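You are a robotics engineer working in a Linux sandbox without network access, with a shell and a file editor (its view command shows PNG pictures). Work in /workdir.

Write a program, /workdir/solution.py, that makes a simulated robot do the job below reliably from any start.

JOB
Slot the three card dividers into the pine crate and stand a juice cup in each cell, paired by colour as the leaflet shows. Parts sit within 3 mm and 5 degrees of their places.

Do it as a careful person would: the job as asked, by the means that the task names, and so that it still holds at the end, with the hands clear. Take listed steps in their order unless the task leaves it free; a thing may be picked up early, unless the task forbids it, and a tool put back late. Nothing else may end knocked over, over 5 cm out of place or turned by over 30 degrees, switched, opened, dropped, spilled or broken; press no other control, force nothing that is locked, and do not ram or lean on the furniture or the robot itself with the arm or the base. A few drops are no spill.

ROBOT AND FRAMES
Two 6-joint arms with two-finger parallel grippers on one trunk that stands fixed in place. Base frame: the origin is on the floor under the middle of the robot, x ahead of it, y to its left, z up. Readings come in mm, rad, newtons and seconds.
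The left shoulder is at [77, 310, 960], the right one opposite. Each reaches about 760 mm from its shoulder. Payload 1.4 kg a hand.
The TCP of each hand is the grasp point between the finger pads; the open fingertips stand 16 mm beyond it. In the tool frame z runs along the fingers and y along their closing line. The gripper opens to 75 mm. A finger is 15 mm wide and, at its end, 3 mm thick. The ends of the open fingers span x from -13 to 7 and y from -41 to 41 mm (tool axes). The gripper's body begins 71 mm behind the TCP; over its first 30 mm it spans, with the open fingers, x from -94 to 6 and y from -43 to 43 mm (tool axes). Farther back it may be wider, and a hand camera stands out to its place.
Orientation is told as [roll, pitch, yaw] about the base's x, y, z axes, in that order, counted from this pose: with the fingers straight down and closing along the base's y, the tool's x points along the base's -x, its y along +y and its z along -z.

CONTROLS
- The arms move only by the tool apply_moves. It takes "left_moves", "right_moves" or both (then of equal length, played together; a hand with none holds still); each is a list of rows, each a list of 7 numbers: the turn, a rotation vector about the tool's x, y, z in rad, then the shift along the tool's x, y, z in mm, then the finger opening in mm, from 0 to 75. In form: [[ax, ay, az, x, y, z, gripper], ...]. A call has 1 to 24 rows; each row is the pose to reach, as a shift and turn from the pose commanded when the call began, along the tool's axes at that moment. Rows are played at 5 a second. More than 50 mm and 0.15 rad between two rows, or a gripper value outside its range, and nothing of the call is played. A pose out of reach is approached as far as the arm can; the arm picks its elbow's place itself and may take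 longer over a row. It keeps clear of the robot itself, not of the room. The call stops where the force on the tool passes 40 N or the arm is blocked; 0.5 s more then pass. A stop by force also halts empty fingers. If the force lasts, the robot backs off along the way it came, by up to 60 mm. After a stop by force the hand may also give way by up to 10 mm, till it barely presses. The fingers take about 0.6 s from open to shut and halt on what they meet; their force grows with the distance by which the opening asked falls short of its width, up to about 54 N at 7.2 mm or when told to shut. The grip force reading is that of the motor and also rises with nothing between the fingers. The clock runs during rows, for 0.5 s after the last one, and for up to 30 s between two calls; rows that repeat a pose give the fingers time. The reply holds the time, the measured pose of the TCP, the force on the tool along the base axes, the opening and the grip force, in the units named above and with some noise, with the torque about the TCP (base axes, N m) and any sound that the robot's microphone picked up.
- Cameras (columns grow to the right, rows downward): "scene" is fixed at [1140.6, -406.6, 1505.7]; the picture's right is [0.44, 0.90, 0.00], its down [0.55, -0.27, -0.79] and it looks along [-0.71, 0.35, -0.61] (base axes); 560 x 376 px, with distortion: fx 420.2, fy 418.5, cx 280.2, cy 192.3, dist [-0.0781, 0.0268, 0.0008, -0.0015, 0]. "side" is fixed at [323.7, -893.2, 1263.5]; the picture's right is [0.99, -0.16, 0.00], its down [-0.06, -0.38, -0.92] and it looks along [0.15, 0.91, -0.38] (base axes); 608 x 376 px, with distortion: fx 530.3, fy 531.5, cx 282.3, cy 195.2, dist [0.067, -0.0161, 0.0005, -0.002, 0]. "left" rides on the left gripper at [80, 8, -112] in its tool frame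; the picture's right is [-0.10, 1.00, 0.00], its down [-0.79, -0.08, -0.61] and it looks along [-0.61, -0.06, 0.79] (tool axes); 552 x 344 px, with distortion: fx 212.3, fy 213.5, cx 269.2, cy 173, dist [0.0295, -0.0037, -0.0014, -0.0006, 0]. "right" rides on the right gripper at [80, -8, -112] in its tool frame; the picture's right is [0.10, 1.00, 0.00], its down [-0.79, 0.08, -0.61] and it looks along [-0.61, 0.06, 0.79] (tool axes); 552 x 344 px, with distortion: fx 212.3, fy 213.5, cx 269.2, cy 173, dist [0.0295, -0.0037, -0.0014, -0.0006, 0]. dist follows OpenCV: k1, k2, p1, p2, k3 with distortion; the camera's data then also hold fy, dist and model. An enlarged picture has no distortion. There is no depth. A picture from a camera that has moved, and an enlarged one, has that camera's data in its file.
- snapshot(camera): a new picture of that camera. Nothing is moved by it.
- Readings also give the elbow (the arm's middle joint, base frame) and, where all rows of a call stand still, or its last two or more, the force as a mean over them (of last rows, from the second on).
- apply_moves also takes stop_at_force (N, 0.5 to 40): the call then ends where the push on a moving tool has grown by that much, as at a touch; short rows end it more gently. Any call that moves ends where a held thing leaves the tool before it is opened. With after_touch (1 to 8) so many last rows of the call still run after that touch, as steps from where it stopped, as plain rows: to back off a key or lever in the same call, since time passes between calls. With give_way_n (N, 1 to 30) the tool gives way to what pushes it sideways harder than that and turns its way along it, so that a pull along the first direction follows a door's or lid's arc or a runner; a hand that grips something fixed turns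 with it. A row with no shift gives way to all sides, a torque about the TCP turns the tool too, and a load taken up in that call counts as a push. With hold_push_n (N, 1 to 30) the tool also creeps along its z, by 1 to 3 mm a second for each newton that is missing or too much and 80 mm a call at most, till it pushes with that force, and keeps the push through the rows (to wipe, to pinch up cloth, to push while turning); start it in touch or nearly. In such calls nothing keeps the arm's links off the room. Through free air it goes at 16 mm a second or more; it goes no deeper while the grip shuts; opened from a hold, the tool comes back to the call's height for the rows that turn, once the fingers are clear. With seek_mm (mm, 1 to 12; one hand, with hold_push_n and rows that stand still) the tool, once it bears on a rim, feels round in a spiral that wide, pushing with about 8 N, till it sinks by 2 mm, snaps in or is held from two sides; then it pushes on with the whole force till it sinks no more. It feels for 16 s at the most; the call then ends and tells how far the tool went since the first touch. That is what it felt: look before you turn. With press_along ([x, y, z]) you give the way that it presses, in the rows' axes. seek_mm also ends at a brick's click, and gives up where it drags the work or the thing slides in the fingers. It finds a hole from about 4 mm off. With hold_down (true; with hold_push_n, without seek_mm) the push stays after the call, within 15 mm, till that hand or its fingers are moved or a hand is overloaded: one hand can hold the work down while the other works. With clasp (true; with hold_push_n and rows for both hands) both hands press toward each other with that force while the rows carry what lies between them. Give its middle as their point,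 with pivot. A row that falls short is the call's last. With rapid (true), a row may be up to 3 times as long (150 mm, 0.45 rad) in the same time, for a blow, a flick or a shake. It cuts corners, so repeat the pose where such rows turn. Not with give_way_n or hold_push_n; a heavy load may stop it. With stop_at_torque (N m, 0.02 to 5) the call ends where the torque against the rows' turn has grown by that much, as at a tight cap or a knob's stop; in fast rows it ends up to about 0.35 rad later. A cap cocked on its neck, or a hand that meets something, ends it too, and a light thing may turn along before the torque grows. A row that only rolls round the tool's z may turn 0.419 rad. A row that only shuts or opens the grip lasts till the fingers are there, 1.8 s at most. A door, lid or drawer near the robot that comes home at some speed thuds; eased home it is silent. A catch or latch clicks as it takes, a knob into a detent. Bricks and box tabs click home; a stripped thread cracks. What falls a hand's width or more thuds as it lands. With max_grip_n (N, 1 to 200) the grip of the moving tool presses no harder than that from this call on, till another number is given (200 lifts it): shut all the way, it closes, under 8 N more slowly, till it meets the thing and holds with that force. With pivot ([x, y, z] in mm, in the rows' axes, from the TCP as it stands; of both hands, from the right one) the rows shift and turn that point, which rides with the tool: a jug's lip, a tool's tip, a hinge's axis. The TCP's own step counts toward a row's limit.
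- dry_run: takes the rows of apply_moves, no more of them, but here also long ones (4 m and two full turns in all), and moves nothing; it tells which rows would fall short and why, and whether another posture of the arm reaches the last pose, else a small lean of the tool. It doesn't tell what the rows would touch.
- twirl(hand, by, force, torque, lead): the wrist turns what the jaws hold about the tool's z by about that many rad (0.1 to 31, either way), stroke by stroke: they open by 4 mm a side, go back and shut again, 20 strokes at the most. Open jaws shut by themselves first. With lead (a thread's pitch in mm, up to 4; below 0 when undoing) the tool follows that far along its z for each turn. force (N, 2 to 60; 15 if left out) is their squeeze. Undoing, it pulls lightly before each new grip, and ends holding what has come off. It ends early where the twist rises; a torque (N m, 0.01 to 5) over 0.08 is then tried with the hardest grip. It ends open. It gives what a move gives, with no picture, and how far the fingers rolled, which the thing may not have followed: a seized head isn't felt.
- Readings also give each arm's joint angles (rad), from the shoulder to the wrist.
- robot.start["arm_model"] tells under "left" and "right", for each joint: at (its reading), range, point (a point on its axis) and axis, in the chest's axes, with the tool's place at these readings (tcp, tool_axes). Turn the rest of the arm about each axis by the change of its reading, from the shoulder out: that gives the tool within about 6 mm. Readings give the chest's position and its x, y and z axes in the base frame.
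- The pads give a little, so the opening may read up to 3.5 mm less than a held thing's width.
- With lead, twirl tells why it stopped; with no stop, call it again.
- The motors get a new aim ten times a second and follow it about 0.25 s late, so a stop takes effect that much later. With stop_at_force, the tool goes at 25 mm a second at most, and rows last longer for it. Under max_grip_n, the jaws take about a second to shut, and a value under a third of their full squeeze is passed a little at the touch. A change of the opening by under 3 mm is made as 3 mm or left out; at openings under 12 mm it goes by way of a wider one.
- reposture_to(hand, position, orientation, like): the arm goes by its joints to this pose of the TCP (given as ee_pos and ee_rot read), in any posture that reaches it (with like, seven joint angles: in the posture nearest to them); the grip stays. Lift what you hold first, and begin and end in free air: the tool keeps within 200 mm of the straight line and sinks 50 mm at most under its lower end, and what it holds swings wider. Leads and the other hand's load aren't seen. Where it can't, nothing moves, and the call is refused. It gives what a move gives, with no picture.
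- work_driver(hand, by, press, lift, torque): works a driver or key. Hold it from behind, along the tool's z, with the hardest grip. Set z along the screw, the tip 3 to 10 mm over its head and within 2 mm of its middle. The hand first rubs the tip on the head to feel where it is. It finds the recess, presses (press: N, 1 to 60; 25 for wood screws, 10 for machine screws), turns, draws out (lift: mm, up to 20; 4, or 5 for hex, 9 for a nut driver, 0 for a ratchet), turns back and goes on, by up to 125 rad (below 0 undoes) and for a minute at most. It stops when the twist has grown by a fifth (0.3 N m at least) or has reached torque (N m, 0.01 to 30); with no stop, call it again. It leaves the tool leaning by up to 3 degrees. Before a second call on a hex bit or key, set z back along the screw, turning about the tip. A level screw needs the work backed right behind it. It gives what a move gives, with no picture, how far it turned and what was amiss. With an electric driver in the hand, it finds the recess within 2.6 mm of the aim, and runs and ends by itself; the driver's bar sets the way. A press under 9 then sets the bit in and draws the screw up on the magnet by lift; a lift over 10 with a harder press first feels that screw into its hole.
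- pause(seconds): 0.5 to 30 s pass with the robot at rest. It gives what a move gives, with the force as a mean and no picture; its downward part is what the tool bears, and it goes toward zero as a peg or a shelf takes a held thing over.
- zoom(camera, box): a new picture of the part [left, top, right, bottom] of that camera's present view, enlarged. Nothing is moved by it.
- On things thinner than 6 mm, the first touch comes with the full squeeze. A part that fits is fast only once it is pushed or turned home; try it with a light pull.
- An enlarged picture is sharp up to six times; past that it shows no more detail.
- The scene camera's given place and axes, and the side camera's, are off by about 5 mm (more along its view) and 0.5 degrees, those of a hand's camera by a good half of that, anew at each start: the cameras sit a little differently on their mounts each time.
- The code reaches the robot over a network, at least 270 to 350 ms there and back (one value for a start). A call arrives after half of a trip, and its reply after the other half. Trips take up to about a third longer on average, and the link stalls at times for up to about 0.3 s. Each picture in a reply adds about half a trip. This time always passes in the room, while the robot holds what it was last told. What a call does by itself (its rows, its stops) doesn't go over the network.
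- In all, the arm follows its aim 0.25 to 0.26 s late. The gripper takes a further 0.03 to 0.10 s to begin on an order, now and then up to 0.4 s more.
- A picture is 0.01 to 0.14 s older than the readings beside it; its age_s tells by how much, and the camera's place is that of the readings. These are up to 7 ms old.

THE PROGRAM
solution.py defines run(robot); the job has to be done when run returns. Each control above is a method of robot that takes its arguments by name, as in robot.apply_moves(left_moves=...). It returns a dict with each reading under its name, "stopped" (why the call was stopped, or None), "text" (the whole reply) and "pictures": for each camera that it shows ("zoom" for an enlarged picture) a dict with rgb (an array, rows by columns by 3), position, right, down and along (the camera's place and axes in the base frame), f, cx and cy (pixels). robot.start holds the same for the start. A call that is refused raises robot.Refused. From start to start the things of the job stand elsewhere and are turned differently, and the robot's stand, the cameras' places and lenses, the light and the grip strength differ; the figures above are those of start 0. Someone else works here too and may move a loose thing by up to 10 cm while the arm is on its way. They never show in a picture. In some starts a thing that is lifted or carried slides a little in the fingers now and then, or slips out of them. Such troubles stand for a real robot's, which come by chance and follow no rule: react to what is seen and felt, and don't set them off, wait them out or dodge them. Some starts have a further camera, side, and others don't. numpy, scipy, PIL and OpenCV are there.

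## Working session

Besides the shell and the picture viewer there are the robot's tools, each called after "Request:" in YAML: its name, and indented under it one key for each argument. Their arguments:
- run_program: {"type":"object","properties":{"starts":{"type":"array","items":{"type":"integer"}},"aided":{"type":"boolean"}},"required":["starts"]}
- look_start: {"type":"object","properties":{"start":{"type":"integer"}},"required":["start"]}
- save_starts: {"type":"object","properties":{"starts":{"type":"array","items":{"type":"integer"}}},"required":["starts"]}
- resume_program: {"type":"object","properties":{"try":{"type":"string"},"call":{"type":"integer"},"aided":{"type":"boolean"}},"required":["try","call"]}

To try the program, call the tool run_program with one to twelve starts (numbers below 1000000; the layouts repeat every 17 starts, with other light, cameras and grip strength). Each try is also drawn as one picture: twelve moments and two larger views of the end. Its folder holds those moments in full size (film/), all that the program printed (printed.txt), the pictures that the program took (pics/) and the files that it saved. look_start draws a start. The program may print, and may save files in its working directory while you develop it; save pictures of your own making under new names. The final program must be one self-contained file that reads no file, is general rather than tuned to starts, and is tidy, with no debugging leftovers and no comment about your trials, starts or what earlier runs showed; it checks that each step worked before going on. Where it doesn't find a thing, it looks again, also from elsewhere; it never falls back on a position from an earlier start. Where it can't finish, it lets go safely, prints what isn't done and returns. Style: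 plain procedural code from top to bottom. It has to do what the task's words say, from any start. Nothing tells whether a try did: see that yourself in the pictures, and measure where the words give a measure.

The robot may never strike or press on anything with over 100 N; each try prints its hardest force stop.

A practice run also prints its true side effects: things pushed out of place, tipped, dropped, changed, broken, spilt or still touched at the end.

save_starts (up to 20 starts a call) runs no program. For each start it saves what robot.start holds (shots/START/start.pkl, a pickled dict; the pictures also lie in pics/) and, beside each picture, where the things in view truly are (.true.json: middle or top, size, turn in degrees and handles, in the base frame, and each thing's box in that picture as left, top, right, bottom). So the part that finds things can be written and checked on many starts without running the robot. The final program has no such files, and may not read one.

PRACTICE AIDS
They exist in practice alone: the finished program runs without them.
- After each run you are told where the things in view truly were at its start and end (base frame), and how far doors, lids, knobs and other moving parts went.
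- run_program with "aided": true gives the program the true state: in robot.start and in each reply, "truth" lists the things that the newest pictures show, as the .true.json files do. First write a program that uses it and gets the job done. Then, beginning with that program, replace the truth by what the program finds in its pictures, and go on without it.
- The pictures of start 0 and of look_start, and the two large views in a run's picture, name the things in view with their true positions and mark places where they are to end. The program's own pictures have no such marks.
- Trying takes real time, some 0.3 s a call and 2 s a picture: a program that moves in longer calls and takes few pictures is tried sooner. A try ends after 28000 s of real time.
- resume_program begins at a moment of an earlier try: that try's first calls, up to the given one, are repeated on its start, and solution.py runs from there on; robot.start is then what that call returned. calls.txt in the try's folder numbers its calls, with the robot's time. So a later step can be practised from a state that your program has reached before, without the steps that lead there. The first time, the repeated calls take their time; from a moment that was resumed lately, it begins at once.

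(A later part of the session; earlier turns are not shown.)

```bash
cd /workdir && sed -n 1010,1480p solution.py
```

```text
    return [(np.abs(carry(inverse(stop), dots)[:, :2]) - thing["half"]).max(1).min() for stop in stops]


def close_in(arm, thing, grip, opening, riders=(), above=34.0):
    """Brings the open fingers down the thing's z axis to the grip, a tool pose in the thing's frame,
    looking again at each stage. Fails if the thing is no longer where it was."""
    arm["jaws"] = opening
    planned, over_grip = thing["pose"], shift(z=above) @ grip
    go(arm, within_reach(arm, planned @ shift(z=41) @ over_grip))
    if not sight(arm, thing, riders) or apart(planned, thing["pose"]) > 50:
        return False
    for _ in range(3):
        planned = thing["pose"]
        if not home_in(arm, planned @ over_grip, 2.5) or not sight(arm, thing, riders):
            return False
        if apart(planned, thing["pose"]) > 25:
            return False
        if apart(planned, thing["pose"]) < 6:
            planned = thing["pose"]
            home_in(arm, planned @ over_grip, 2.0)
            return sink(arm, planned @ grip, 7.0, planned[:3, 2]) and sight(arm, thing, riders) is not None \
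                and apart(planned, thing["pose"]) < 6 and home_in(arm, thing["pose"] @ grip, 1.6)
    return False


def rise(arm, height, stride=14.0):
    start = tool_of(arm)
    straight = min(height, max(32.0, height - 40))
    return move(arm, shift(z=straight) @ start, within_reach(arm, shift(z=height) @ start), stride=stride)


def back_off(arm, opening, height=70.0):
    arm["load"] = None
    set_jaws(arm, opening)
    rise(arm, height)


def slide(arm, thing, grip, route):
    """Pinches the thing and draws it over the table through the route's poses."""
    opening, above = thing["handle"] + 24, 88 - grip[2, 3]
    if not close_in(arm, thing, grip, opening, (), above):
        back_off(arm, opening, above + 36)
        return False
    set_jaws(arm, 0.0, max_grip_n=PINCH_FORCE + thing["handle"])
    if abs(arm["opening"] - thing["handle"]) < 4:
        grip = inverse(thing["pose"]) @ tool_of(arm)
        move(arm, *[shift(z=1.5) @ stop @ grip for stop in route], stride=14.0)
        thing["pose"], thing["seen"] = levelled(tool_of(arm) @ inverse(grip)), {}
    back_off(arm, opening, above + 36)
    return sight(arm, thing) is not None


def plan_crate_route(job):
    crate, (x, y, yaw) = job["crate"], WORK_SPOT
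    options = []
    for back in (0, 15, 30):
        for aside in (0, 20, -20, 40):
            for first in (0, 60, 120):
                route = [shift(-first) @ crate["pose"], on_table(x - back, y + aside, yaw)][first == 0:]
                room = floor_room(job, crate, route)
                mark = min(min(room) - min(room[0], 20), 0) + min(room[-1] - 25, 0)
                options.append((mark - 0.05 * back - 0.15 * abs(aside) - 0.01 * first, route))
    return max(options, key=lambda option: option[0])[1]


def plan_crate_grip(job, route, arms):
    crate, height = job["crate"], CRATE_TOP - 2
    spots = [(x, WALL / 2 - CRATE_Y, heading) for x in (-72, 72) for heading in (0, 180)]
    spots += [(side * (CRATE_X - WALL / 2), -37, 90) for side in (-1, 1)]
    dots, options = dots_around(job, crate), []
    for arm in arms:
        for x, y, heading in spots:
            for tilt in (15, 25, 35):
                grip = tool_pose((x, y, height), heading, tilt)
                tools = [stop @ grip for stop in (shift(z=75) @ crate["pose"], crate["pose"], *route)]
                options.append((ease_of(arm, tools, PINCH_OPENING, dots) - 0.1 * tilt, arm, grip))
    return max(options, key=lambda option: option[0])[1:]


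def other_arm(job, arm):
    return job["right"] if arm is job["left"] else job["left"]


def bring_crate(job, arms):
    """Slides the crate, with one of these free hands, to where both hands reach all of it from above."""
    crate = job["crate"]
    for _ in range(6):
        route = plan_crate_route(job)
        if apart(crate["pose"], route[-1]) < 40 and crate["pose"][0, 3] > 290 \
                and abs(wrapped(yaw_of(crate["pose"]) - WORK_SPOT[2])) < 14:
            return
        arm, grip = plan_crate_grip(job, route, arms)
        for idle in arms:
            if idle is not arm:
                look_out(idle)
        if not slide(arm, crate, grip, route):
            find(crate, sorted(arms, key=lambda other: other is not arm))
    raise RuntimeError("the crate could not be brought within reach")


# ---------------------------------------------------------------- setting a held part into the crate

FACE_HOLD = dict(force=PINCH_FORCE, least=1.0, most=6.0)
EDGE_HOLD = dict(force=8.0, least=54.0, most=66.0)
CUP_HOLD = dict(force=10.0, least=43.0, most=56.0)


def take_hold(arm, body, frame, hold):
    """Shuts the fingers on a part that stands at this pose, and tells whether they have it."""
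    set_jaws(arm, 0.0, max_grip_n=hold["force"])
    tool, arm["had"] = tool_of(arm), frame
    arm["load"] = dict(hold, body=body, grip=inverse(tool) @ frame, source=tool, gauged=False, gone=False)
    return holds(arm)


def watch(job, helper, place):
    """Takes the free hand to where its camera sees this place in the crate, clear of the other hand."""
    helper["jaws"] = 75.0
    above = np.r_[(job["crate"]["pose"] @ place)[:2, 3], TABLE_Z + 240]
    goals = [tool_pose(above - spin(heading)[:3, 0] * 235, heading, 27.0)
             for heading in -helper["side"] * np.arange(65, 101, 5)]
    goal = max(goals, key=lambda tool: min(reach_left(helper, tool), 15))
    if np.linalg.norm(twist_between(tool_of(helper), goal) * (200, 200, 200, 1, 1, 1)) > 20:
        go(helper, goal, 960.0)


def contents(job, skip=None):
    return [(CUP, place) for cell, place in job["cups_in"].items() if cell != skip]


def two_views(job, arm, body, place, skip=None):
    """Both hands' views of the crate and of a part at this place (crate frame), set in one frame."""
    crate, helper = job["crate"], other_arm(job, arm)
    own = sight(arm, crate, contents(job, skip) + [(body, place)], np.r_[CRATE["dots"], carry(place, body["dots"])])
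    if own is None:
        return None
    frame, hand = crate["pose"], shape([], hand_solids(arm["opening"]))
    tool = inverse(frame) @ tool_of(arm)
    if arm["load"]:
        place = tool @ arm["load"]["grip"]
    other = sight(helper, crate, contents(job, skip) + [(body, place), (hand, tool)],
                  np.r_[CRATE["dots"], carry(place, body["dots"])])
    if other is None:
        return [own]
    other["pose"] = frame @ inverse(crate["pose"]) @ other["pose"]
    other["own"] += [planes @ inverse(tool_of(arm)) @ other["pose"] for planes in hand["solids"]]
    crate["pose"] = frame
    return [other, own]


def hindrances(job, skip=None):
    frame = job["crate"]["pose"]
    return [(job["crate"]["body"], frame)] + [(body, frame @ place) for body, place in contents(job, skip)]


def held_place(job, arm):
    return inverse(expectation(arm, job["crate"])[0]) @ tool_of(arm) @ arm["load"]["grip"]


def fit_part(views, body, expected, near, far, others):
    """The part near where it is expected, unless it clearly fits better farther off."""
    rough = locate(views[:1], body, expected, far, others)
    fits = [locate(views, body, frame, spread, others) for frame, spread in
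            ((expected, near), (expected, far), (rough["pose"], 2 * rough["spread"] + doubt(0.3, 0.5)))]
    twists = np.array([twist_between(expected, fit["pose"]) for fit in fits])
    handicaps = 0.002 * (twists @ np.linalg.inv(far) * twists).sum(1) + (0, 0.02, 0.02)
    return fits[int(np.argmax([fit["match"] for fit in fits] - handicaps))]


def gauge(job, arm):
    """Finds the held part in the hand, and gives its pose in the crate's frame, or None."""
    load = arm["load"]
    views = holds(arm) and two_views(job, arm, load["body"], held_place(job, arm))
    if not views:
        return None
    held, pivot = tool_of(arm) @ load["grip"], inverse(load["grip"])
    askew = 2.0 if load["body"] is CUP else 0.8
    near, far = doubt((askew, 3, askew), 4.0, pivot), doubt((askew, 8, askew), (7, 4, 7), pivot)
    if load["gauged"]:
        near, far = doubt((0.4, 1, 0.4), 1.0, pivot), doubt((0.6, 8, 0.6), (7, 1.2, 7), pivot)
    fit = fit_part(views, load["body"], held, near, far, hindrances(job))
    if fit["match"] < FAIR_MATCH:
        return None
    load["grip"], load["gauged"] = inverse(tool_of(arm)) @ fit["pose"], True
    return held_place(job, arm)


def miss_of(body, place, goal):
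    """The largest miss of any of the part's edges: sideways, and in height."""
    if place is None:
        return np.inf, np.inf
    miss = carry(place, body["dots"]) - carry(goal, body["dots"])
    return np.linalg.norm(miss[:, :2], axis=1).max(), np.abs(miss[:, 2]).max()


def tool_for(job, arm, place):
    return expectation(arm, job["crate"])[0] @ place @ inverse(arm["load"]["grip"])


def align(job, arm, goal, tolerance, limit):
    """Looks and corrects till the held part hangs at the goal (crate frame). Gives up if it misses
    by more than the limit, since something may then be in the way."""
    for _ in range(6):
        place = gauge(job, arm)
        if place is None:
            return False
        aside, in_height = miss_of(arm["load"]["body"], place, goal)
        if aside < tolerance and in_height < tolerance + 1.2:
            return True
        if max(aside, in_height) > limit or not home_in(arm, tool_for(job, arm, goal), max(0.8, tolerance / 4)):
            return False
        tolerance *= 1.12
    return False


def line_up(job, arm, goal, tolerance, limit):
    return home_in(arm, tool_for(job, arm, goal), 0.65 * tolerance) and align(job, arm, goal, tolerance, limit)


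def hover(job, arm, seat, height):
    """Carries the held part over its seat, with the other hand looking on."""
    watch(job, other_arm(job, arm), seat)
    goal = shift(z=height) @ seat
    tool = tool_for(job, arm, goal)
    return go(arm, tool, max(tool[2, 3], 900.0)) and align(job, arm, goal, 12.0, 70.0)


def foot_height(arm, tool):
    return carry(tool @ arm["load"]["grip"], arm["load"]["body"]["dots"])[:, 2].min() - TABLE_Z


def withdraw(arm, height):
    """Lifts the held part straight up till its foot is this high over the table."""
    if holds(arm):
        rise(arm, max(height - foot_height(arm, tool_of(arm)), 5.0), 8.0)


def regain_crate(job, arm, height):
    """The laden hand rises and waits aside while the free one finds the crate and brings it back if need be."""
    withdraw(arm, height)
    if not holds(arm):
        return
    helper, tool = other_arm(job, arm), tool_of(arm)
    look_out(helper)
    move(arm, within_reach(arm, pose((350.0, 210.0 * arm["side"], max(tool[2, 3], 950.0)), tool[:3, :3])))
    find(job["crate"], (helper,))
    bring_crate(job, (helper,))
    job["crate"]["seen"].pop(arm["name"], None)


def standing_place(job, views, body, place, skip=None):
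    """Where a part that was let go stands in the crate, or None. The grooves keep a card in its plane.
    A cup stands right under its rim, which shows best."""
    frame, rim = job["crate"]["pose"], shift(z=CUP_HEIGHT)
    near, far = doubt(0.7, (2, 2, 0.7), rim), doubt(4, 6)
    if body is not CUP:
        near, far = doubt(0.3, (1, 0.4, 0.6)), doubt((0.3, 4, 0.3), (2, 0.4, 6))
    fit = fit_part(views, body, frame @ place, near, far, hindrances(job, skip))
    found = inverse(frame) @ fit["pose"]
    if fit["match"] < FAIR_MATCH or (body is CUP and lean_of(found) > 8):
        return None
    return shift(*(found @ rim)[:2, 3], FLOOR) @ spin(yaw_of(place)) if body is CUP else found


def inspect(job, arm, body, place):
    for _ in range(2):
        views = two_views(job, arm, body, place)
        found = views and standing_place(job, views, body, place)
        if found is not None:
            return found
        rise(arm, 25.0)
    return None


def take_again(job, arm, body, place, grip, opening, hold):
    """Takes hold of a part that stands in the crate."""
    crate = job["crate"]
    if close_in(arm, crate, place @ grip, opening, contents(job) + [(body, place)]) \
            and take_hold(arm, body, crate["pose"] @ place, hold):
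        return True
    back_off(arm, opening)
    return False


# ---------------------------------------------------------------- the dividers

CARD_PLACES = [shift(z=FLOOR), shift(PITCH / 2, 0, FLOOR) @ spin(90), shift(-PITCH / 2, 0, FLOOR) @ spin(90)]
CARD_NAMES = ["long divider", "first short divider", "second short divider"]


def face_grip(body, x=None, tilt=15.0):
    """The fingers on a card's faces, at its top edge; on a short card, clear of where it crosses the long one."""
    return tool_pose(((0 if body is LONG_CARD else -36) if x is None else x, 0, CARD_HEIGHT - 6), 0, tilt)


def card_seat(arm, index):
    """The card's place, the way round in which this hand holds it."""
    return CARD_PLACES[index] @ spin(180 if index == 0 and arm["side"] < 0 else 0)


def plan_card_grip(job, card, frame):
    """The better of the two ways round to take a card, if its board stands at this pose."""
    dots, options = dots_around(job, job["rack"]), []
    for flip in (0, 180):
        grip = card["slot"] @ spin(flip) @ face_grip(card["body"])
        tools = [frame @ grip, shift(z=45) @ frame @ grip]
        options.append((ease_of(job["left"], tools, PINCH_OPENING, dots) - 0.01 * flip, grip))
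    return max(options, key=lambda option: option[0])


def slide_rack(job, goal):
    """Draws the dividers' board by one of its nearest holders."""
    arm, rack = job["left"], job["rack"]
    dots, options = dots_around(job, rack), []
    for flip in (0, 180):
        for x in (-HOLDER_X, HOLDER_X):
            for tilt in (5, 15):
                grip = RACK_PLACES[2] @ shift(x) @ spin(flip) @ tool_pose((-3, 0, HOLDER_TOP), 0, tilt)
                tools = [stop @ grip for stop in (rack["pose"], shift(z=60) @ rack["pose"], goal)]
                options.append((ease_of(arm, tools, PINCH_OPENING + 8, dots) + 0.1 * tilt, grip))
    if not slide(arm, rack, max(options, key=lambda option: option[0])[1], [goal]):
        find(rack, (arm,))


def draw_rack_near(job, ease_at):
    """Slides the dividers' board toward the left shoulder, as far as ease_at, a mark for its pose, asks for."""
    rack, options = job["rack"], []
    for length in range(20, 190, 15):
        for bearing in bearing_of(job["left"], rack["pose"]) + np.array([0, -20, 20]):
            goal = pose(spin(bearing)[:3, 0] * -length) @ rack["pose"]
            options.append((min(ease_at(goal), floor_room(job, rack, [goal])[-1] - 20, 7) - 0.02 * length, goal))
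    rack.setdefault("home", rack["pose"])
    slide_rack(job, max(options, key=lambda option: option[0])[1])


def return_rack(job):
    rack = job["rack"]
    for _ in range(3):
        if "home" not in rack or apart(rack["pose"], rack["home"]) < 25:
            return
        away = rack["pose"][:3, 3] - rack["home"][:3, 3]
        slide_rack(job, pose(away * 10 / np.linalg.norm(away)) @ rack["home"])


def take_card(job, card):
    """Draws a card out of its slot in the board with the left hand."""
    arm, rack, body = job["left"], job["rack"], card["body"]
    for _ in range(5):
        for _ in range(3):
            if plan_card_grip(job, card, rack["pose"])[0] <= 0:
                draw_rack_near(job, lambda frame: plan_card_grip(job, card, frame)[0])
        grip = plan_card_grip(job, card, rack["pose"])[1]
        if close_in(arm, rack, grip, PINCH_OPENING):
            card["slot"] = None
            rack["body"] = rack_shape(job["cards"])
            if take_hold(arm, body, rack["pose"] @ grip @ inverse(face_grip(body)), FACE_HOLD):
                rise(arm, 32.0, 8.0)
            return arm
        back_off(arm, PINCH_OPENING)
        find(rack, (arm,))
    raise RuntimeError("a divider could not be taken from its board")


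def lower_card(job, arm, index):
    """Lowers the held card from over the crate. Tells whether it is so deep in its grooves that it can be let go."""
    body, seat = CARDS[index], card_seat(arm, index)
    if index > 0 and not (line_up(job, arm, shift(z=CARD_HEIGHT + 5) @ seat, 2.0, 15.0)
                          and sink(arm, tool_for(job, arm, shift(z=51) @ seat))):
        return False
    if not line_up(job, arm, shift(z=50) @ seat, 1.4, 8.0 if index else 15.0):
        return False
    if index == 0:
        in_grooves = shift(z=32) @ seat
        sink(arm, tool_for(job, arm, in_grooves), 4.0)
        aside, in_height = miss_of(body, gauge(job, arm), in_grooves)
        if aside > 3.5 or in_height > 8:
            return False
    sink(arm, tool_for(job, arm, shift(z=1) @ seat), 4.0)
    aside, in_height = miss_of(body, gauge(job, arm), seat)
    return aside < 5 and in_height < 28


def insert_card(job, arm, index):
    """Slots the held card in, lets go, and takes it up again if it isn't home. Fails if it is lost."""
    body, seat = CARDS[index], card_seat(arm, index)
    for _ in range(6):
        if not holds(arm):
            return False
        if not hover(job, arm, seat, 88.0 if index else 72.0):
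            regain_crate(job, arm, 105.0)
            continue
        if lower_card(job, arm, index):
            place = held_place(job, arm)
            back_off(arm, 24.0, 45.0)
            place = inspect(job, arm, body, place if place[2, 3] > FLOOR + 28 else seat)
            if max(miss_of(body, place, seat)) < 2.6:
                return True
            if place is None or not take_again(job, arm, body, place, face_grip(body), 24.0, FACE_HOLD):
                return False
        withdraw(arm, 85.0)
    raise RuntimeError("the %s would not go into its grooves" % CARD_NAMES[index])


# ---------------------------------------------------------------- the cups

CUP_OPENING, CELL_OPENING, CELL_HEADING = 70.0, 63.0, 135.0
CELLS = [(colour, row) for row in (1, -1) for colour in COLOURS]


def cell_place(cell):
    """Seen from the label's side, the leaflet has teal on the left, yellow in the middle, orange on the right."""
    return shift((COLOURS.index(cell[0]) - 1) * PITCH, cell[1] * PITCH / 2, FLOOR) @ spin(CELL_HEADING)


def cup_grip(tilt):
    """The fingers' ends on the cup's top part, clear of the dividers when it stands in its cell."""
    return tool_pose((0, 0, CUP_HEIGHT - 13), 0, tilt) @ shift(1, 0, -8)


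def cell_tilts(job, cell):
    """The tilts of the hand with which it reaches this cell."""
    seat = job["crate"]["pose"] @ cell_place(cell)
    reach = {tilt: min(reach_left(job["right"], shift(z=z) @ seat @ cup_grip(tilt)) for z in (0, 105))
             for tilt in range(15, 56, 5)}
    return [tilt for tilt in reach if reach[tilt] >= min(20, max(reach.values()))]


def plan_cup_grip(job, cup, cell):
    """Gives the mark, the heading and the tilt with which to take the cup and set it into the cell."""
    arm, dots, options = job["right"], dots_around(job, cup), []
    spot, bearing = pose(cup["pose"][:3, 3]), bearing_of(arm, cup["pose"])
    for tilt in cell_tilts(job, cell):
        for swing in range(-75, 76, 15):
            tool = spot @ spin(bearing + swing) @ cup_grip(tilt)
            ease = ease_of(arm, [tool, shift(z=60) @ tool], CUP_OPENING, dots)
            options.append((min(ease, 9) - 0.06 * abs(tilt - 20) - 0.03 * abs(swing), bearing + swing, tilt))
    return max(options)


def take_cup(job):
    """Takes the nearest cup and tells its cell; the far row is filled first."""
    arm = job["right"]
    for attempt in range(8):
        if not job["cups"]:
            find_cups(job, attempt % LOOKOUTS)
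            continue
        cup = min(job["cups"], key=lambda cup: np.linalg.norm(cup["pose"][:2, 3] - arm["base"][:2]))
        cell = next(cell for cell in CELLS if cell[0] == cup["colour"] and cell not in job["cups_in"])
        _, heading, tilt = plan_cup_grip(job, cup, cell)
        cup["pose"], cup["seen"] = pose(cup["pose"][:3, 3]) @ spin(heading), {}
        job["cups"] = [other for other in job["cups"] if other is not cup]
        riders = [(CUP, inverse(cup["pose"]) @ other["pose"]) for other in job["cups"]]
        if close_in(arm, cup, cup_grip(tilt), CUP_OPENING, riders) and take_hold(arm, CUP, cup["pose"], CUP_HOLD) \
                and rise(arm, 60.0, 12.0) and holds(arm):
            return cell
        back_off(arm, CUP_OPENING)
        find_cups(job)
    raise RuntimeError("no further cup could be taken")


def release_cup(job, cell):
    """Centres the held cup on the floor of its cell, lets go, and notes where it stands.
    The aim allows for how cups have moved as they were let go in that part of the crate."""
    arm, seat, recoils = job["right"], cell_place(cell), job["recoils"][cell[0]]
    if not line_up(job, arm, shift(*np.clip(-np.mean(recoils, axis=0), -1.2, 1.2), 1.5) @ seat, 1.2, 12.0):
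        return False
    held = held_place(job, arm)
    back_off(arm, CELL_OPENING, 45.0)
    place = inspect(job, arm, CUP, seat)
    job["cups_in"][cell] = held if place is None else place
    if place is not None and apart(place, held) < 3.5:
```

```bash
cd /workdir && sed -n 1480,1895p solution.py
```

```text
    if place is not None and apart(place, held) < 3.5:
        recoils.append((place - held)[:2, 3])
    return True


def stand_cup(job, cell):
    """Sets the held cup into its cell. If it slips out, it is looked for there and on the table."""
    arm, seat = job["right"], cell_place(cell)
    for _ in range(6):
        if not holds(arm):
            break
        if not hover(job, arm, seat, 100.0):
            regain_crate(job, arm, 115.0)
        elif home_in(arm, tool_for(job, arm, shift(z=72) @ seat), 1.5) \
                and sink(arm, tool_for(job, arm, shift(z=3) @ seat), 8.0) and release_cup(job, cell):
            return
        else:
            withdraw(arm, 106.0)
    if holds(arm):
        raise RuntimeError("a %s cup would not go into its cell" % cell[0])
    back_off(arm, CELL_OPENING, 30.0)
    place = inspect(job, arm, CUP, seat) if apart(arm["had"], job["crate"]["pose"] @ seat) < 40 else None
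    if place is not None:
        job["cups_in"][cell] = place
    else:
        find_cups(job)


def cup_miss(job, cell):
    return apart(job["cups_in"][cell], cell_place(cell))


def adjust_cup(job, cell):
    """Takes a cup that stands off the middle of its cell again, and centres it."""
    arm = job["right"]
    watch(job, job["left"], cell_place(cell))
    place = job["cups_in"].pop(cell)
    if not take_again(job, arm, CUP, place, cup_grip(cell_tilts(job, cell)[0]), CELL_OPENING + 4, CUP_HOLD):
        job["cups_in"][cell] = place
    elif not (rise(arm, 3.0) and release_cup(job, cell)):
        withdraw(arm, 106.0)
        stand_cup(job, cell)


def check_cups(job, limit):
    """Both hands look down on all the cups in the crate. Gives the cells that are in doubt."""
    arm, crate = job["right"], job["crate"]
    for hand in (arm, job["left"]):
        hand["jaws"] = 75.0
        go(hand, tool_pose(crate["pose"][:3, 3] + (-20, 125 * hand["side"], 240), -15 * hand["side"], 8), 960.0)
    views = two_views(job, arm, shape([], []), np.eye(4))
    if views is None:
        find(crate, (arm, job["left"]))
        bring_crate(job, (job["left"], arm))
        return None
    found = {cell: standing_place(job, views, CUP, place, cell) for cell, place in job["cups_in"].items()}
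    job["cups_in"].update({cell: place for cell, place in found.items() if place is not None})
    return [cell for cell in found if found[cell] is None or cup_miss(job, cell) > limit]


def stand_cups(job):
    limits = [2.0, 2.1, 2.3, 2.8]
    for _ in range(len(CELLS) + 10):
        if len(job["cups_in"]) < len(CELLS):
            cell = take_cup(job)
            stand_cup(job, cell)
            for _ in range(2):
                if cell in job["cups_in"] and cup_miss(job, cell) > 1.7:
                    adjust_cup(job, cell)
            continue
        doubtful = check_cups(job, limits.pop(0))
        if doubtful == []:
            return
        if not limits:
            break
        for cell in doubtful or ():
            adjust_cup(job, cell)
    raise RuntimeError("not all cups were seen to stand in the middle of their cells")


# ---------------------------------------------------------------- a divider that has slipped out

FROM_TIPS = shift(3, 0, -16)
UPRIGHT = 48.0


def blanked(view, things):
    """The view without the edges of these known things."""
    known = np.zeros(view["free"].shape, np.uint8)
    for body, frame in things:
        for spot in np.rint(pixels_of(view, carry(frame, outline(view, body, frame, (), 3.0)[0]))).astype(int):
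            cv2.circle(known, tuple(map(int, spot)), 2, 1, -1)
    return {key: view[key] for key in view if key != "edges"} | dict(free=view["free"] & (known == 0))


def resting_poses(body, guesses):
    """Rotations and middles of a card, for rows of x, y, height of its lowest corner, yaw, slope and lean."""
    turns = Rotation.from_euler("ZYX", guesses[:, 3:], degrees=True).as_matrix()
    below = np.abs(turns[:, 2]) @ (body["half"], 1.5, CARD_HEIGHT / 2)
    return turns, guesses[:, :3] + UP * below[:, None]


def broadside(view, normals, middles):
    """The weight of a view of a card. Seen edge on, all its sides lie on one line."""
    rays = middles - view["pose"][:3, 3]
    return 0.45 + 0.55 * ramp(np.abs((rays * normals).sum(-1)) / np.linalg.norm(rays, axis=-1), 0.1, 0.3)


def outline_merit(views, body, guesses, blur):
    """How well the card's four sides lie on edges of the pictures."""
    turns, middles = resting_poses(body, guesses)
    ends = np.array([(1, 0, 1), (-1, 0, 1), (-1, 0, -1), (1, 0, -1)]) * (body["half"], 0, CARD_HEIGHT / 2)
    ends = ends @ turns.transpose(0, 2, 1) + middles[:, None]
    side = np.repeat(np.arange(4), (10, 5, 10, 5))
    share = np.concatenate([(np.arange(n) + 0.5) / n for n in (10, 5, 10, 5)]).astype(np.float32)
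    merit = 0
    for view in views:
        spots = pixels_of(view, ends).astype(np.float32)
        along = np.roll(spots, -1, axis=1) - spots
        layer = np.rint(np.arctan2(-along[..., 0], along[..., 1]) / np.pi * DIRECTIONS).astype(int) % DIRECTIONS
        edges = look_up(edge_maps(view, blur), spots[:, side] + along[:, side] * share[:, None], layer[:, side])
        merit += edges.mean(1) * broadside(view, turns[:, :, 1], middles)
    return merit / len(views)


def spot_card(views, body, near, reach, things, levels):
    """The best fit of a card that fell from this pose onto one of these levels, among things that are known."""
    views, count = [blanked(view, things) for view in views], 40000
    pool = np.zeros((0, 7))
    for _ in range(15):
        guesses = np.c_[RANDOM.normal(near[:2, 3], reach, (count, 2)),
                        TABLE_Z + RANDOM.choice(levels, count),
                        RANDOM.normal(yaw_of(near), reach / 4, count),
                        RANDOM.uniform(-28, 28, count) * (RANDOM.random(count) < 0.5),
                        RANDOM.uniform(-90, 90, count)]
        pool = np.r_[pool, np.c_[guesses, outline_merit(views, body, guesses, 3.0)]]
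        pool = pool[np.argsort(-pool[:, 6])[:1500]]
    for keep, step, blur in ((1500, 1.0, 3.0), (700, 0.7, 3.0), (400, 0.5, 1.6), (250, 0.35, 1.6), (150, 0.2, 1.6)):
        guesses = pool[np.argsort(-pool[:, 6])[:keep], :6]
        for _ in range(2):
            brood = guesses[:, None] + RANDOM.normal(0, step * np.array([3, 3, 3, 2, 2, 5]), (keep, 20, 6))
            brood[:, 0] = guesses
            merit = outline_merit(views, body, brood.reshape(-1, 6), blur).reshape(keep, 20)
            guesses = brood[np.arange(keep), merit.argmax(1)]
        pool = np.c_[guesses, merit.max(1)]
    frames = []
    for rotation, middle in zip(*resting_poses(body, pool[np.argsort(-pool[:, 6]), :6])):
        frame = pose(middle, rotation)
        if len(frames) < 4 and all(max(miss_of(body, frame, other)) > 8 for other in frames):
            frames.append(frame)
    fits = [locate(views, body, frame @ pose(rotation=turn((flip, 0, 0))) @ shift(z=-CARD_HEIGHT / 2),
                   doubt(1.5, 2, shift(z=CARD_HEIGHT / 2)), things) for frame in frames for flip in (0, np.pi)]
    for fit in fits:
        frame = fit["pose"]
        weight = np.mean([broadside(view, frame[:3, 1], carry(frame, (0, 0, CARD_HEIGHT / 2))) for view in views])
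        fit["merit"] = fit["match"] * np.sqrt(weight) + 0.015 * frame[2, 2]
    return max(fits, key=lambda fit: fit["merit"])


def search_card(job, arm, card):
    """Looks from three sides at where the card fell. The crate or the board, whichever is nearer,
    sets the views in one frame. Gives that thing and the card's pose, or None for it."""
    anchor, other = sorted((job["crate"], job["rack"]), key=lambda thing: apart(thing["pose"], card["fallen"]))
    spot, views, arm["jaws"] = levelled(card["fallen"]), [], 75.0
    around = carry(spot, corners(np.linspace(-160, 160, 7), np.linspace(-160, 160, 7), (0,)))
    look_out(other_arm(job, arm))
    for heading in bearing_of(arm, spot) + np.array([-45, 45, 0]):
        go(arm, within_reach(arm, tool_pose(spot[:3, 3] + spin(heading)[:3, :3] @ (-50, 0, 230), heading, 5)), 960.0)
        view = sight(arm, anchor, (), np.r_[carry(inverse(anchor["pose"]), around), anchor["body"]["dots"]])
        if view:
            views.append(dict(view, pose=inverse(anchor["pose"]) @ view["pose"]))
    if len(views) < 2:
        find(anchor, (arm,))
        return anchor, None
    views = [dict(view, pose=anchor["pose"] @ view["pose"]) for view in views]
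    things, best = [(thing["body"], thing["pose"]) for thing in (anchor, other)], None
    for reach in (30.0, 45.0, 75.0):
        fit = spot_card(views, card["body"], card["fallen"], reach, things, anchor["levels"])
        best = fit if best is None or fit["merit"] > best["merit"] else best
    return anchor, best["pose"] if best["merit"] > FAIR_MATCH else None


def plan_face_grip(job, arm, index, frame, dots):
    """The best way to take a card at this pose by its faces, and to slot it in from that hold.
    Gives the mark, the card's pose turned the way of the hand, and the grip."""
    body, seat, options = CARDS[index], job["crate"]["pose"] @ card_seat(arm, index), []
    for x, fault in ((-36, 0), (36, 1)) if index else ((0, 0), (-18, 1), (18, 1), (-58, 2), (58, 2)):
        for tilt in (5, 15, 28):
            grip = face_grip(body, x, tilt)
            at_seat = min(reach_left(arm, shift(z=z) @ seat @ grip) for z in (0, 90)) / 2
            for base in (frame, frame @ spin(180)):
                ease = ease_of(arm, [base @ grip, base @ shift(z=45) @ grip], PINCH_OPENING, dots)
                options.append((min(ease, at_seat, 10) - 0.7 * fault - 0.08 * abs(tilt - 15), base, grip))
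    return max(options, key=lambda option: option[0])


def plan_edge_grip(job, arm, index, frame, dots):
    """The best way to come down on both long edges of a lying card, beside its slots and so that the other hand
    will have room. The hand leans if one finger is to rest on the board. Gives the mark, a frame whose z is the way
    of approach and whose origin is at the height of the card's lower edge, and the grip just above that edge."""
    across = frame[:3, 2]
    foot, top = (BOARD_TOP * covers(job["rack"], frame @ shift(z=z)) for z in (-2, CARD_HEIGHT + 2))
    slope = np.degrees(np.arcsin(across[2]))
    askew = np.clip(slope - np.degrees((top - foot) / 68), -21, 21)
    axes = spin(np.degrees(np.arctan2(across[1], across[0])) - 90) @ roll(slope - askew)
    middle, sense = frame @ shift(z=CARD_HEIGHT / 2), np.sign(frame[:3, 0] @ axes[:3, 0])
    options = []
    for fault, ahead in enumerate((22, 32, 15, -32, 48, -48) if index else (8, -8, 55, -55, 72, -72, 88, -88)):
        for heading, way in ((0, sense), (180, -sense)):
            base = pose(carry(middle, (way * ahead, 0, 0))) @ axes @ shift(z=-31 * abs(np.sin(np.radians(askew))))
            for tilt in (0, 12):
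                grip = tool_pose((0, 0, 7), heading, tilt) @ FROM_TIPS
                tools = [base @ shift(z=z) @ grip for z in (-7, 30, 60)]
                ease = min(ease_of(arm, tools, 75.0, dots), room_round(tools[0], 50.0, dots), 9)
                options.append((ease - 0.5 * fault - 0.15 * tilt, base, grip))
    return max(options, key=lambda option: option[0])


def loose_thing(base, *placed):
    """Shapes at these poses, as one thing to close in on along the z axis of the base."""
    return dict(loose=True, pose=base, seen={}, body=joined(*[(body, inverse(base) @ at) for body, at in placed]))


def between_postures(arm):
    """A pose in free air from which the wrist can turn either way."""
    heading = -22.0 * arm["side"]
    return tool_pose(arm["base"] + spin(heading)[:3, :3] @ (350, 0, 15), heading, 40)


def meeting_mark(giver, taker, frame):
    """A mark for showing the held card at this pose: both hands reach it, and it stands about upright."""
    shown = frame @ inverse(giver["load"]["grip"])
    askew = wrapped(yaw_of(frame) - bearing_of(taker, frame))
    base, grip = frame @ spin(180 * (abs(askew) > 90)), face_grip(giver["load"]["body"], 45)
    reach = [reach_left(giver, shown @ shift(z=z)) for z in (0, -45)] \
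        + [reach_left(taker, base @ shift(z=z) @ grip) for z in (0, 60)]
    return min(*reach, 35) - 0.6 * lean_of(frame) - 0.06 * abs(wrapped(2 * askew))


def plan_meeting(job, giver, index):
    """Gives the pose at which to show the card, the same turned the way of the other hand, and that hand's grip."""
    taker, to_tool = other_arm(job, giver), inverse(giver["load"]["grip"])
    frames = [shift(x, -65 * giver["side"], 885) @ spin(yaw) @ roll(lean)
              for x in (340, 380) for yaw in range(0, 360, 10) for lean in range(-36, 37, 6)]
    frame = max(frames, key=lambda frame: meeting_mark(giver, taker, frame))
    dots = dotted([(a, b) for hull in gripper_hulls(CARD_HEIGHT) for a in hull for b in hull], 10.0)
    return frame, *plan_face_grip(job, taker, index, frame, carry(frame @ to_tool, dots))[1:]


def hand_over(job, giver, index):
    """The hand that has the card by its edges shows it upright to the other, which takes it by its faces.
    Gives the hand that had the card last."""
    taker, body = other_arm(job, giver), CARDS[index]
    frame, base, grip = plan_meeting(job, giver, index)
    shown = frame @ inverse(giver["load"]["grip"])
    side = np.sign(carry(inverse(base) @ shown, (0, 0, -100))[1])
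    look_out(taker)
    if not (go(giver, between_postures(giver), 930.0) and move(giver, shown, stride=24.0)):
        return giver
    for attempt in range(4):
        card = loose_thing(base, (body, frame), (shape([], hand_solids(CARD_HEIGHT)), shown))
        taker["jaws"] = 75.0
        go(taker, within_reach(taker, base @ tool_pose((-45, -side * 65, 115 + 10 * attempt), side * 35, 15)))
        if sight(taker, card) and close_in(taker, card, shift(y=3 * side) @ grip, PINCH_OPENING) \
                and take_hold(taker, body, card["pose"], FACE_HOLD):
            giver["load"] = None
            set_jaws(giver, 75.0)
            move(giver, tool_of(giver) @ shift(z=-45), between_postures(giver), stride=18.0)
            return taker
        back_off(taker, PINCH_OPENING, 50.0)
        if not (set_jaws(giver, 0.0) and holds(giver)):
            look_out(taker)
            return giver
    raise RuntimeError("a divider could not be passed to the other hand")


def pinch_reach(arm, spot):
    return max(min(reach_left(arm, spot @ tool_pose((0, 0, z), heading)) for z in (16, 80)) for heading in (0, 180))


def far_side_ease(job, frame):
    """A mark for the reach to the table behind the board, if that stands at this pose."""
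    return pinch_reach(job["left"], frame @ shift(y=BOARD_Y + 80)) / 2


def plan_drag(job, arm, body, middle):
    """The shift that takes a card on the table clear of the other things and well within reach."""
    footprint, options = dict(pose=levelled(middle), half=(body["half"], CARD_HEIGHT / 2)), []
    for length in (20, 35, 50, 70, 90):
        for bearing in range(0, 360, 20):
            step = pose(spin(bearing)[:3, 0] * length)
            goal = step @ footprint["pose"]
            room = floor_room(job, footprint, [goal])
            mark = min(pinch_reach(arm, goal) - 25, room[-1] - 18, goal[0, 3] - 270, min(room) - min(room[0], 8) + 6, 6)
            options.append((mark - 0.02 * length, step))
    return max(options, key=lambda option: option[0])[1]


def drag_card(job, arm, card, frame):
    """Draws a card over the table with the fingertips, to where the hand can pinch it."""
    middle, dots = frame @ shift(z=CARD_HEIGHT / 2), dots_around(job, None)
    step, thing = plan_drag(job, arm, card["body"], middle), loose_thing(pose(middle[:3, 3]), (card["body"], frame))
    grip = max((tool_pose((0, 0, 10), bearing_of(arm, middle), tilt) @ FROM_TIPS for tilt in (0, 15, 30, 40)),
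               key=lambda grip: ease_of(arm, [thing["pose"] @ grip, step @ thing["pose"] @ grip], 30.0, dots))
    arm["jaws"] = 30.0
    if go(arm, thing["pose"] @ shift(z=50) @ grip) and sight(arm, thing) \
            and home_in(arm, thing["pose"] @ grip, 3.0) and touch_down(arm, 10):
        play(arm, eased(arm["read"], step @ arm["read"], 5.0), 2, hold_push_n=LIGHT_PUSH)
        card["fallen"] = step @ middle
    rise(arm, 60.0)


def pick_card(arm, card, frame, anchor, base, grip):
    """Takes up a card that was seen at this pose, by its faces or its edges. Tells whether the hand has it."""
    by_faces = lean_of(frame) < UPRIGHT
    opening = PINCH_OPENING if by_faces else 75.0
    thing = loose_thing(base, (card["body"], frame),
                        (anchor["body"] if by_faces else screen(anchor["body"]), anchor["pose"]))
    if close_in(arm, thing, grip, opening, (), 34.0 if by_faces else 55.0) and (by_faces or touch_down(arm, 7)):
        held = thing["pose"] if by_faces else thing["pose"] @ inverse(base) @ frame
        card["fallen"] = held @ shift(z=CARD_HEIGHT / 2)
        if take_hold(arm, card["body"], held, FACE_HOLD if by_faces else EDGE_HOLD):
            withdraw(arm, 100.0)
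            return True
    back_off(arm, opening, 90.0)
    return False


def recover_card(job, card, index):
    """Picks up a fallen card, and gives the hand that had it last. If there is no good way to take it, it makes
    room and gives None; each time, a poorer way will do."""
    arm, rack = job["left" if card["fallen"][1, 3] > -60 else "right"], job["rack"]
    anchor, frame = search_card(job, arm, card)
    if frame is None:
        return None
    plan = plan_face_grip if lean_of(frame) < UPRIGHT else plan_edge_grip
    ease, base, grip = plan(job, arm, index, frame, dots_around(job, None))
    middle, missed = frame @ shift(z=CARD_HEIGHT / 2), card["missed"]
    low = middle[2, 3] < TABLE_Z + 18 and not covers(anchor, middle)
    card["wanted"], card["missed"] = card["wanted"] - 1.2, False
    if ease > card["wanted"] and not (low and missed):
        if pick_card(arm, card, frame, anchor, base, grip):
            return hand_over(job, arm, index) if holds(arm) and plan is plan_edge_grip else arm
        card["missed"] = True
    elif anchor is rack and reach_left(arm, base @ shift(z=60) @ grip) < 30 and far_side_ease(job, rack["pose"]) < -10:
        draw_rack_near(job, lambda frame: far_side_ease(job, frame))
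    elif low:
        drag_card(job, arm, card, frame)
    return None


def fit_card(job, index):
    """Gets a card of the right kind into its place. One that can't be picked up now lets its twin go first."""
    for _ in range(12):
        card = next(card for card in job["cards"] if card["body"] is CARDS[index])
        others = [other for other in job["cards"] if other is not card]
        arm = take_card(job, card) if card["slot"] is not None else recover_card(job, card, index)
        if arm is None:
            job["cards"] = others + [card]
        elif insert_card(job, arm, index):
            job["cards"] = others
            job["cards_in"].append((CARDS[index], CARD_PLACES[index]))
            job["crate"]["body"] = joined((CRATE, np.eye(4)), *job["cards_in"])
            return
        else:
            card["fallen"], arm["load"] = arm["had"], None
            rise(arm, 40.0)
            if 180 - lean_of(tool_of(arm)) > 45:
                move(arm, between_postures(arm))
    raise RuntimeError("the %s fell and could not be picked up" % CARD_NAMES[index])


# ---------------------------------------------------------------- the job

def do_job(job):
    left, right = job["left"], job["right"]
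    look_out(left)
    look_out(right)
    find(job["crate"], (left, right))
    find(job["rack"], (left,))
    for index in range(LOOKOUTS):
        if len(job["cups"]) < 4:
            find_cups(job, index)
    bring_crate(job, (left, right))
    look_out(right)
    if left["name"] not in job["crate"]["seen"]:
        find(job["crate"], (left,))
    for index in range(len(CARDS)):
        fit_card(job, index)
    look_out(right)
    return_rack(job)
    look_out(left)
    find_cups(job)
    stand_cups(job)


def let_go(arm):
    """Sets down what the hand still holds where it took it, and takes the hand clear."""
    if holds(arm):
        source = arm["load"]["source"]
        go(arm, shift(z=30) @ source, 940.0)
        sink(arm, shift(z=-foot_height(arm, source)) @ source)
    back_off(arm, min(arm["opening"] + 14, 75.0))
    look_out(arm)


def run(robot):
    job = make_job(robot)
    try:
        do_job(job)
    except (RuntimeError, robot.Refused) as trouble:
        for arm in sorted((job["left"], job["right"]), key=holds):
            let_go(arm)
        missing = CARD_NAMES[len(job["cards_in"]):] \
            + ["%s cup" % cell[0] for cell in CELLS if cell not in job["cups_in"]]
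        print("Not done: %s. Not in the crate: %s." % (trouble, ", ".join(missing) or "nothing"))
```

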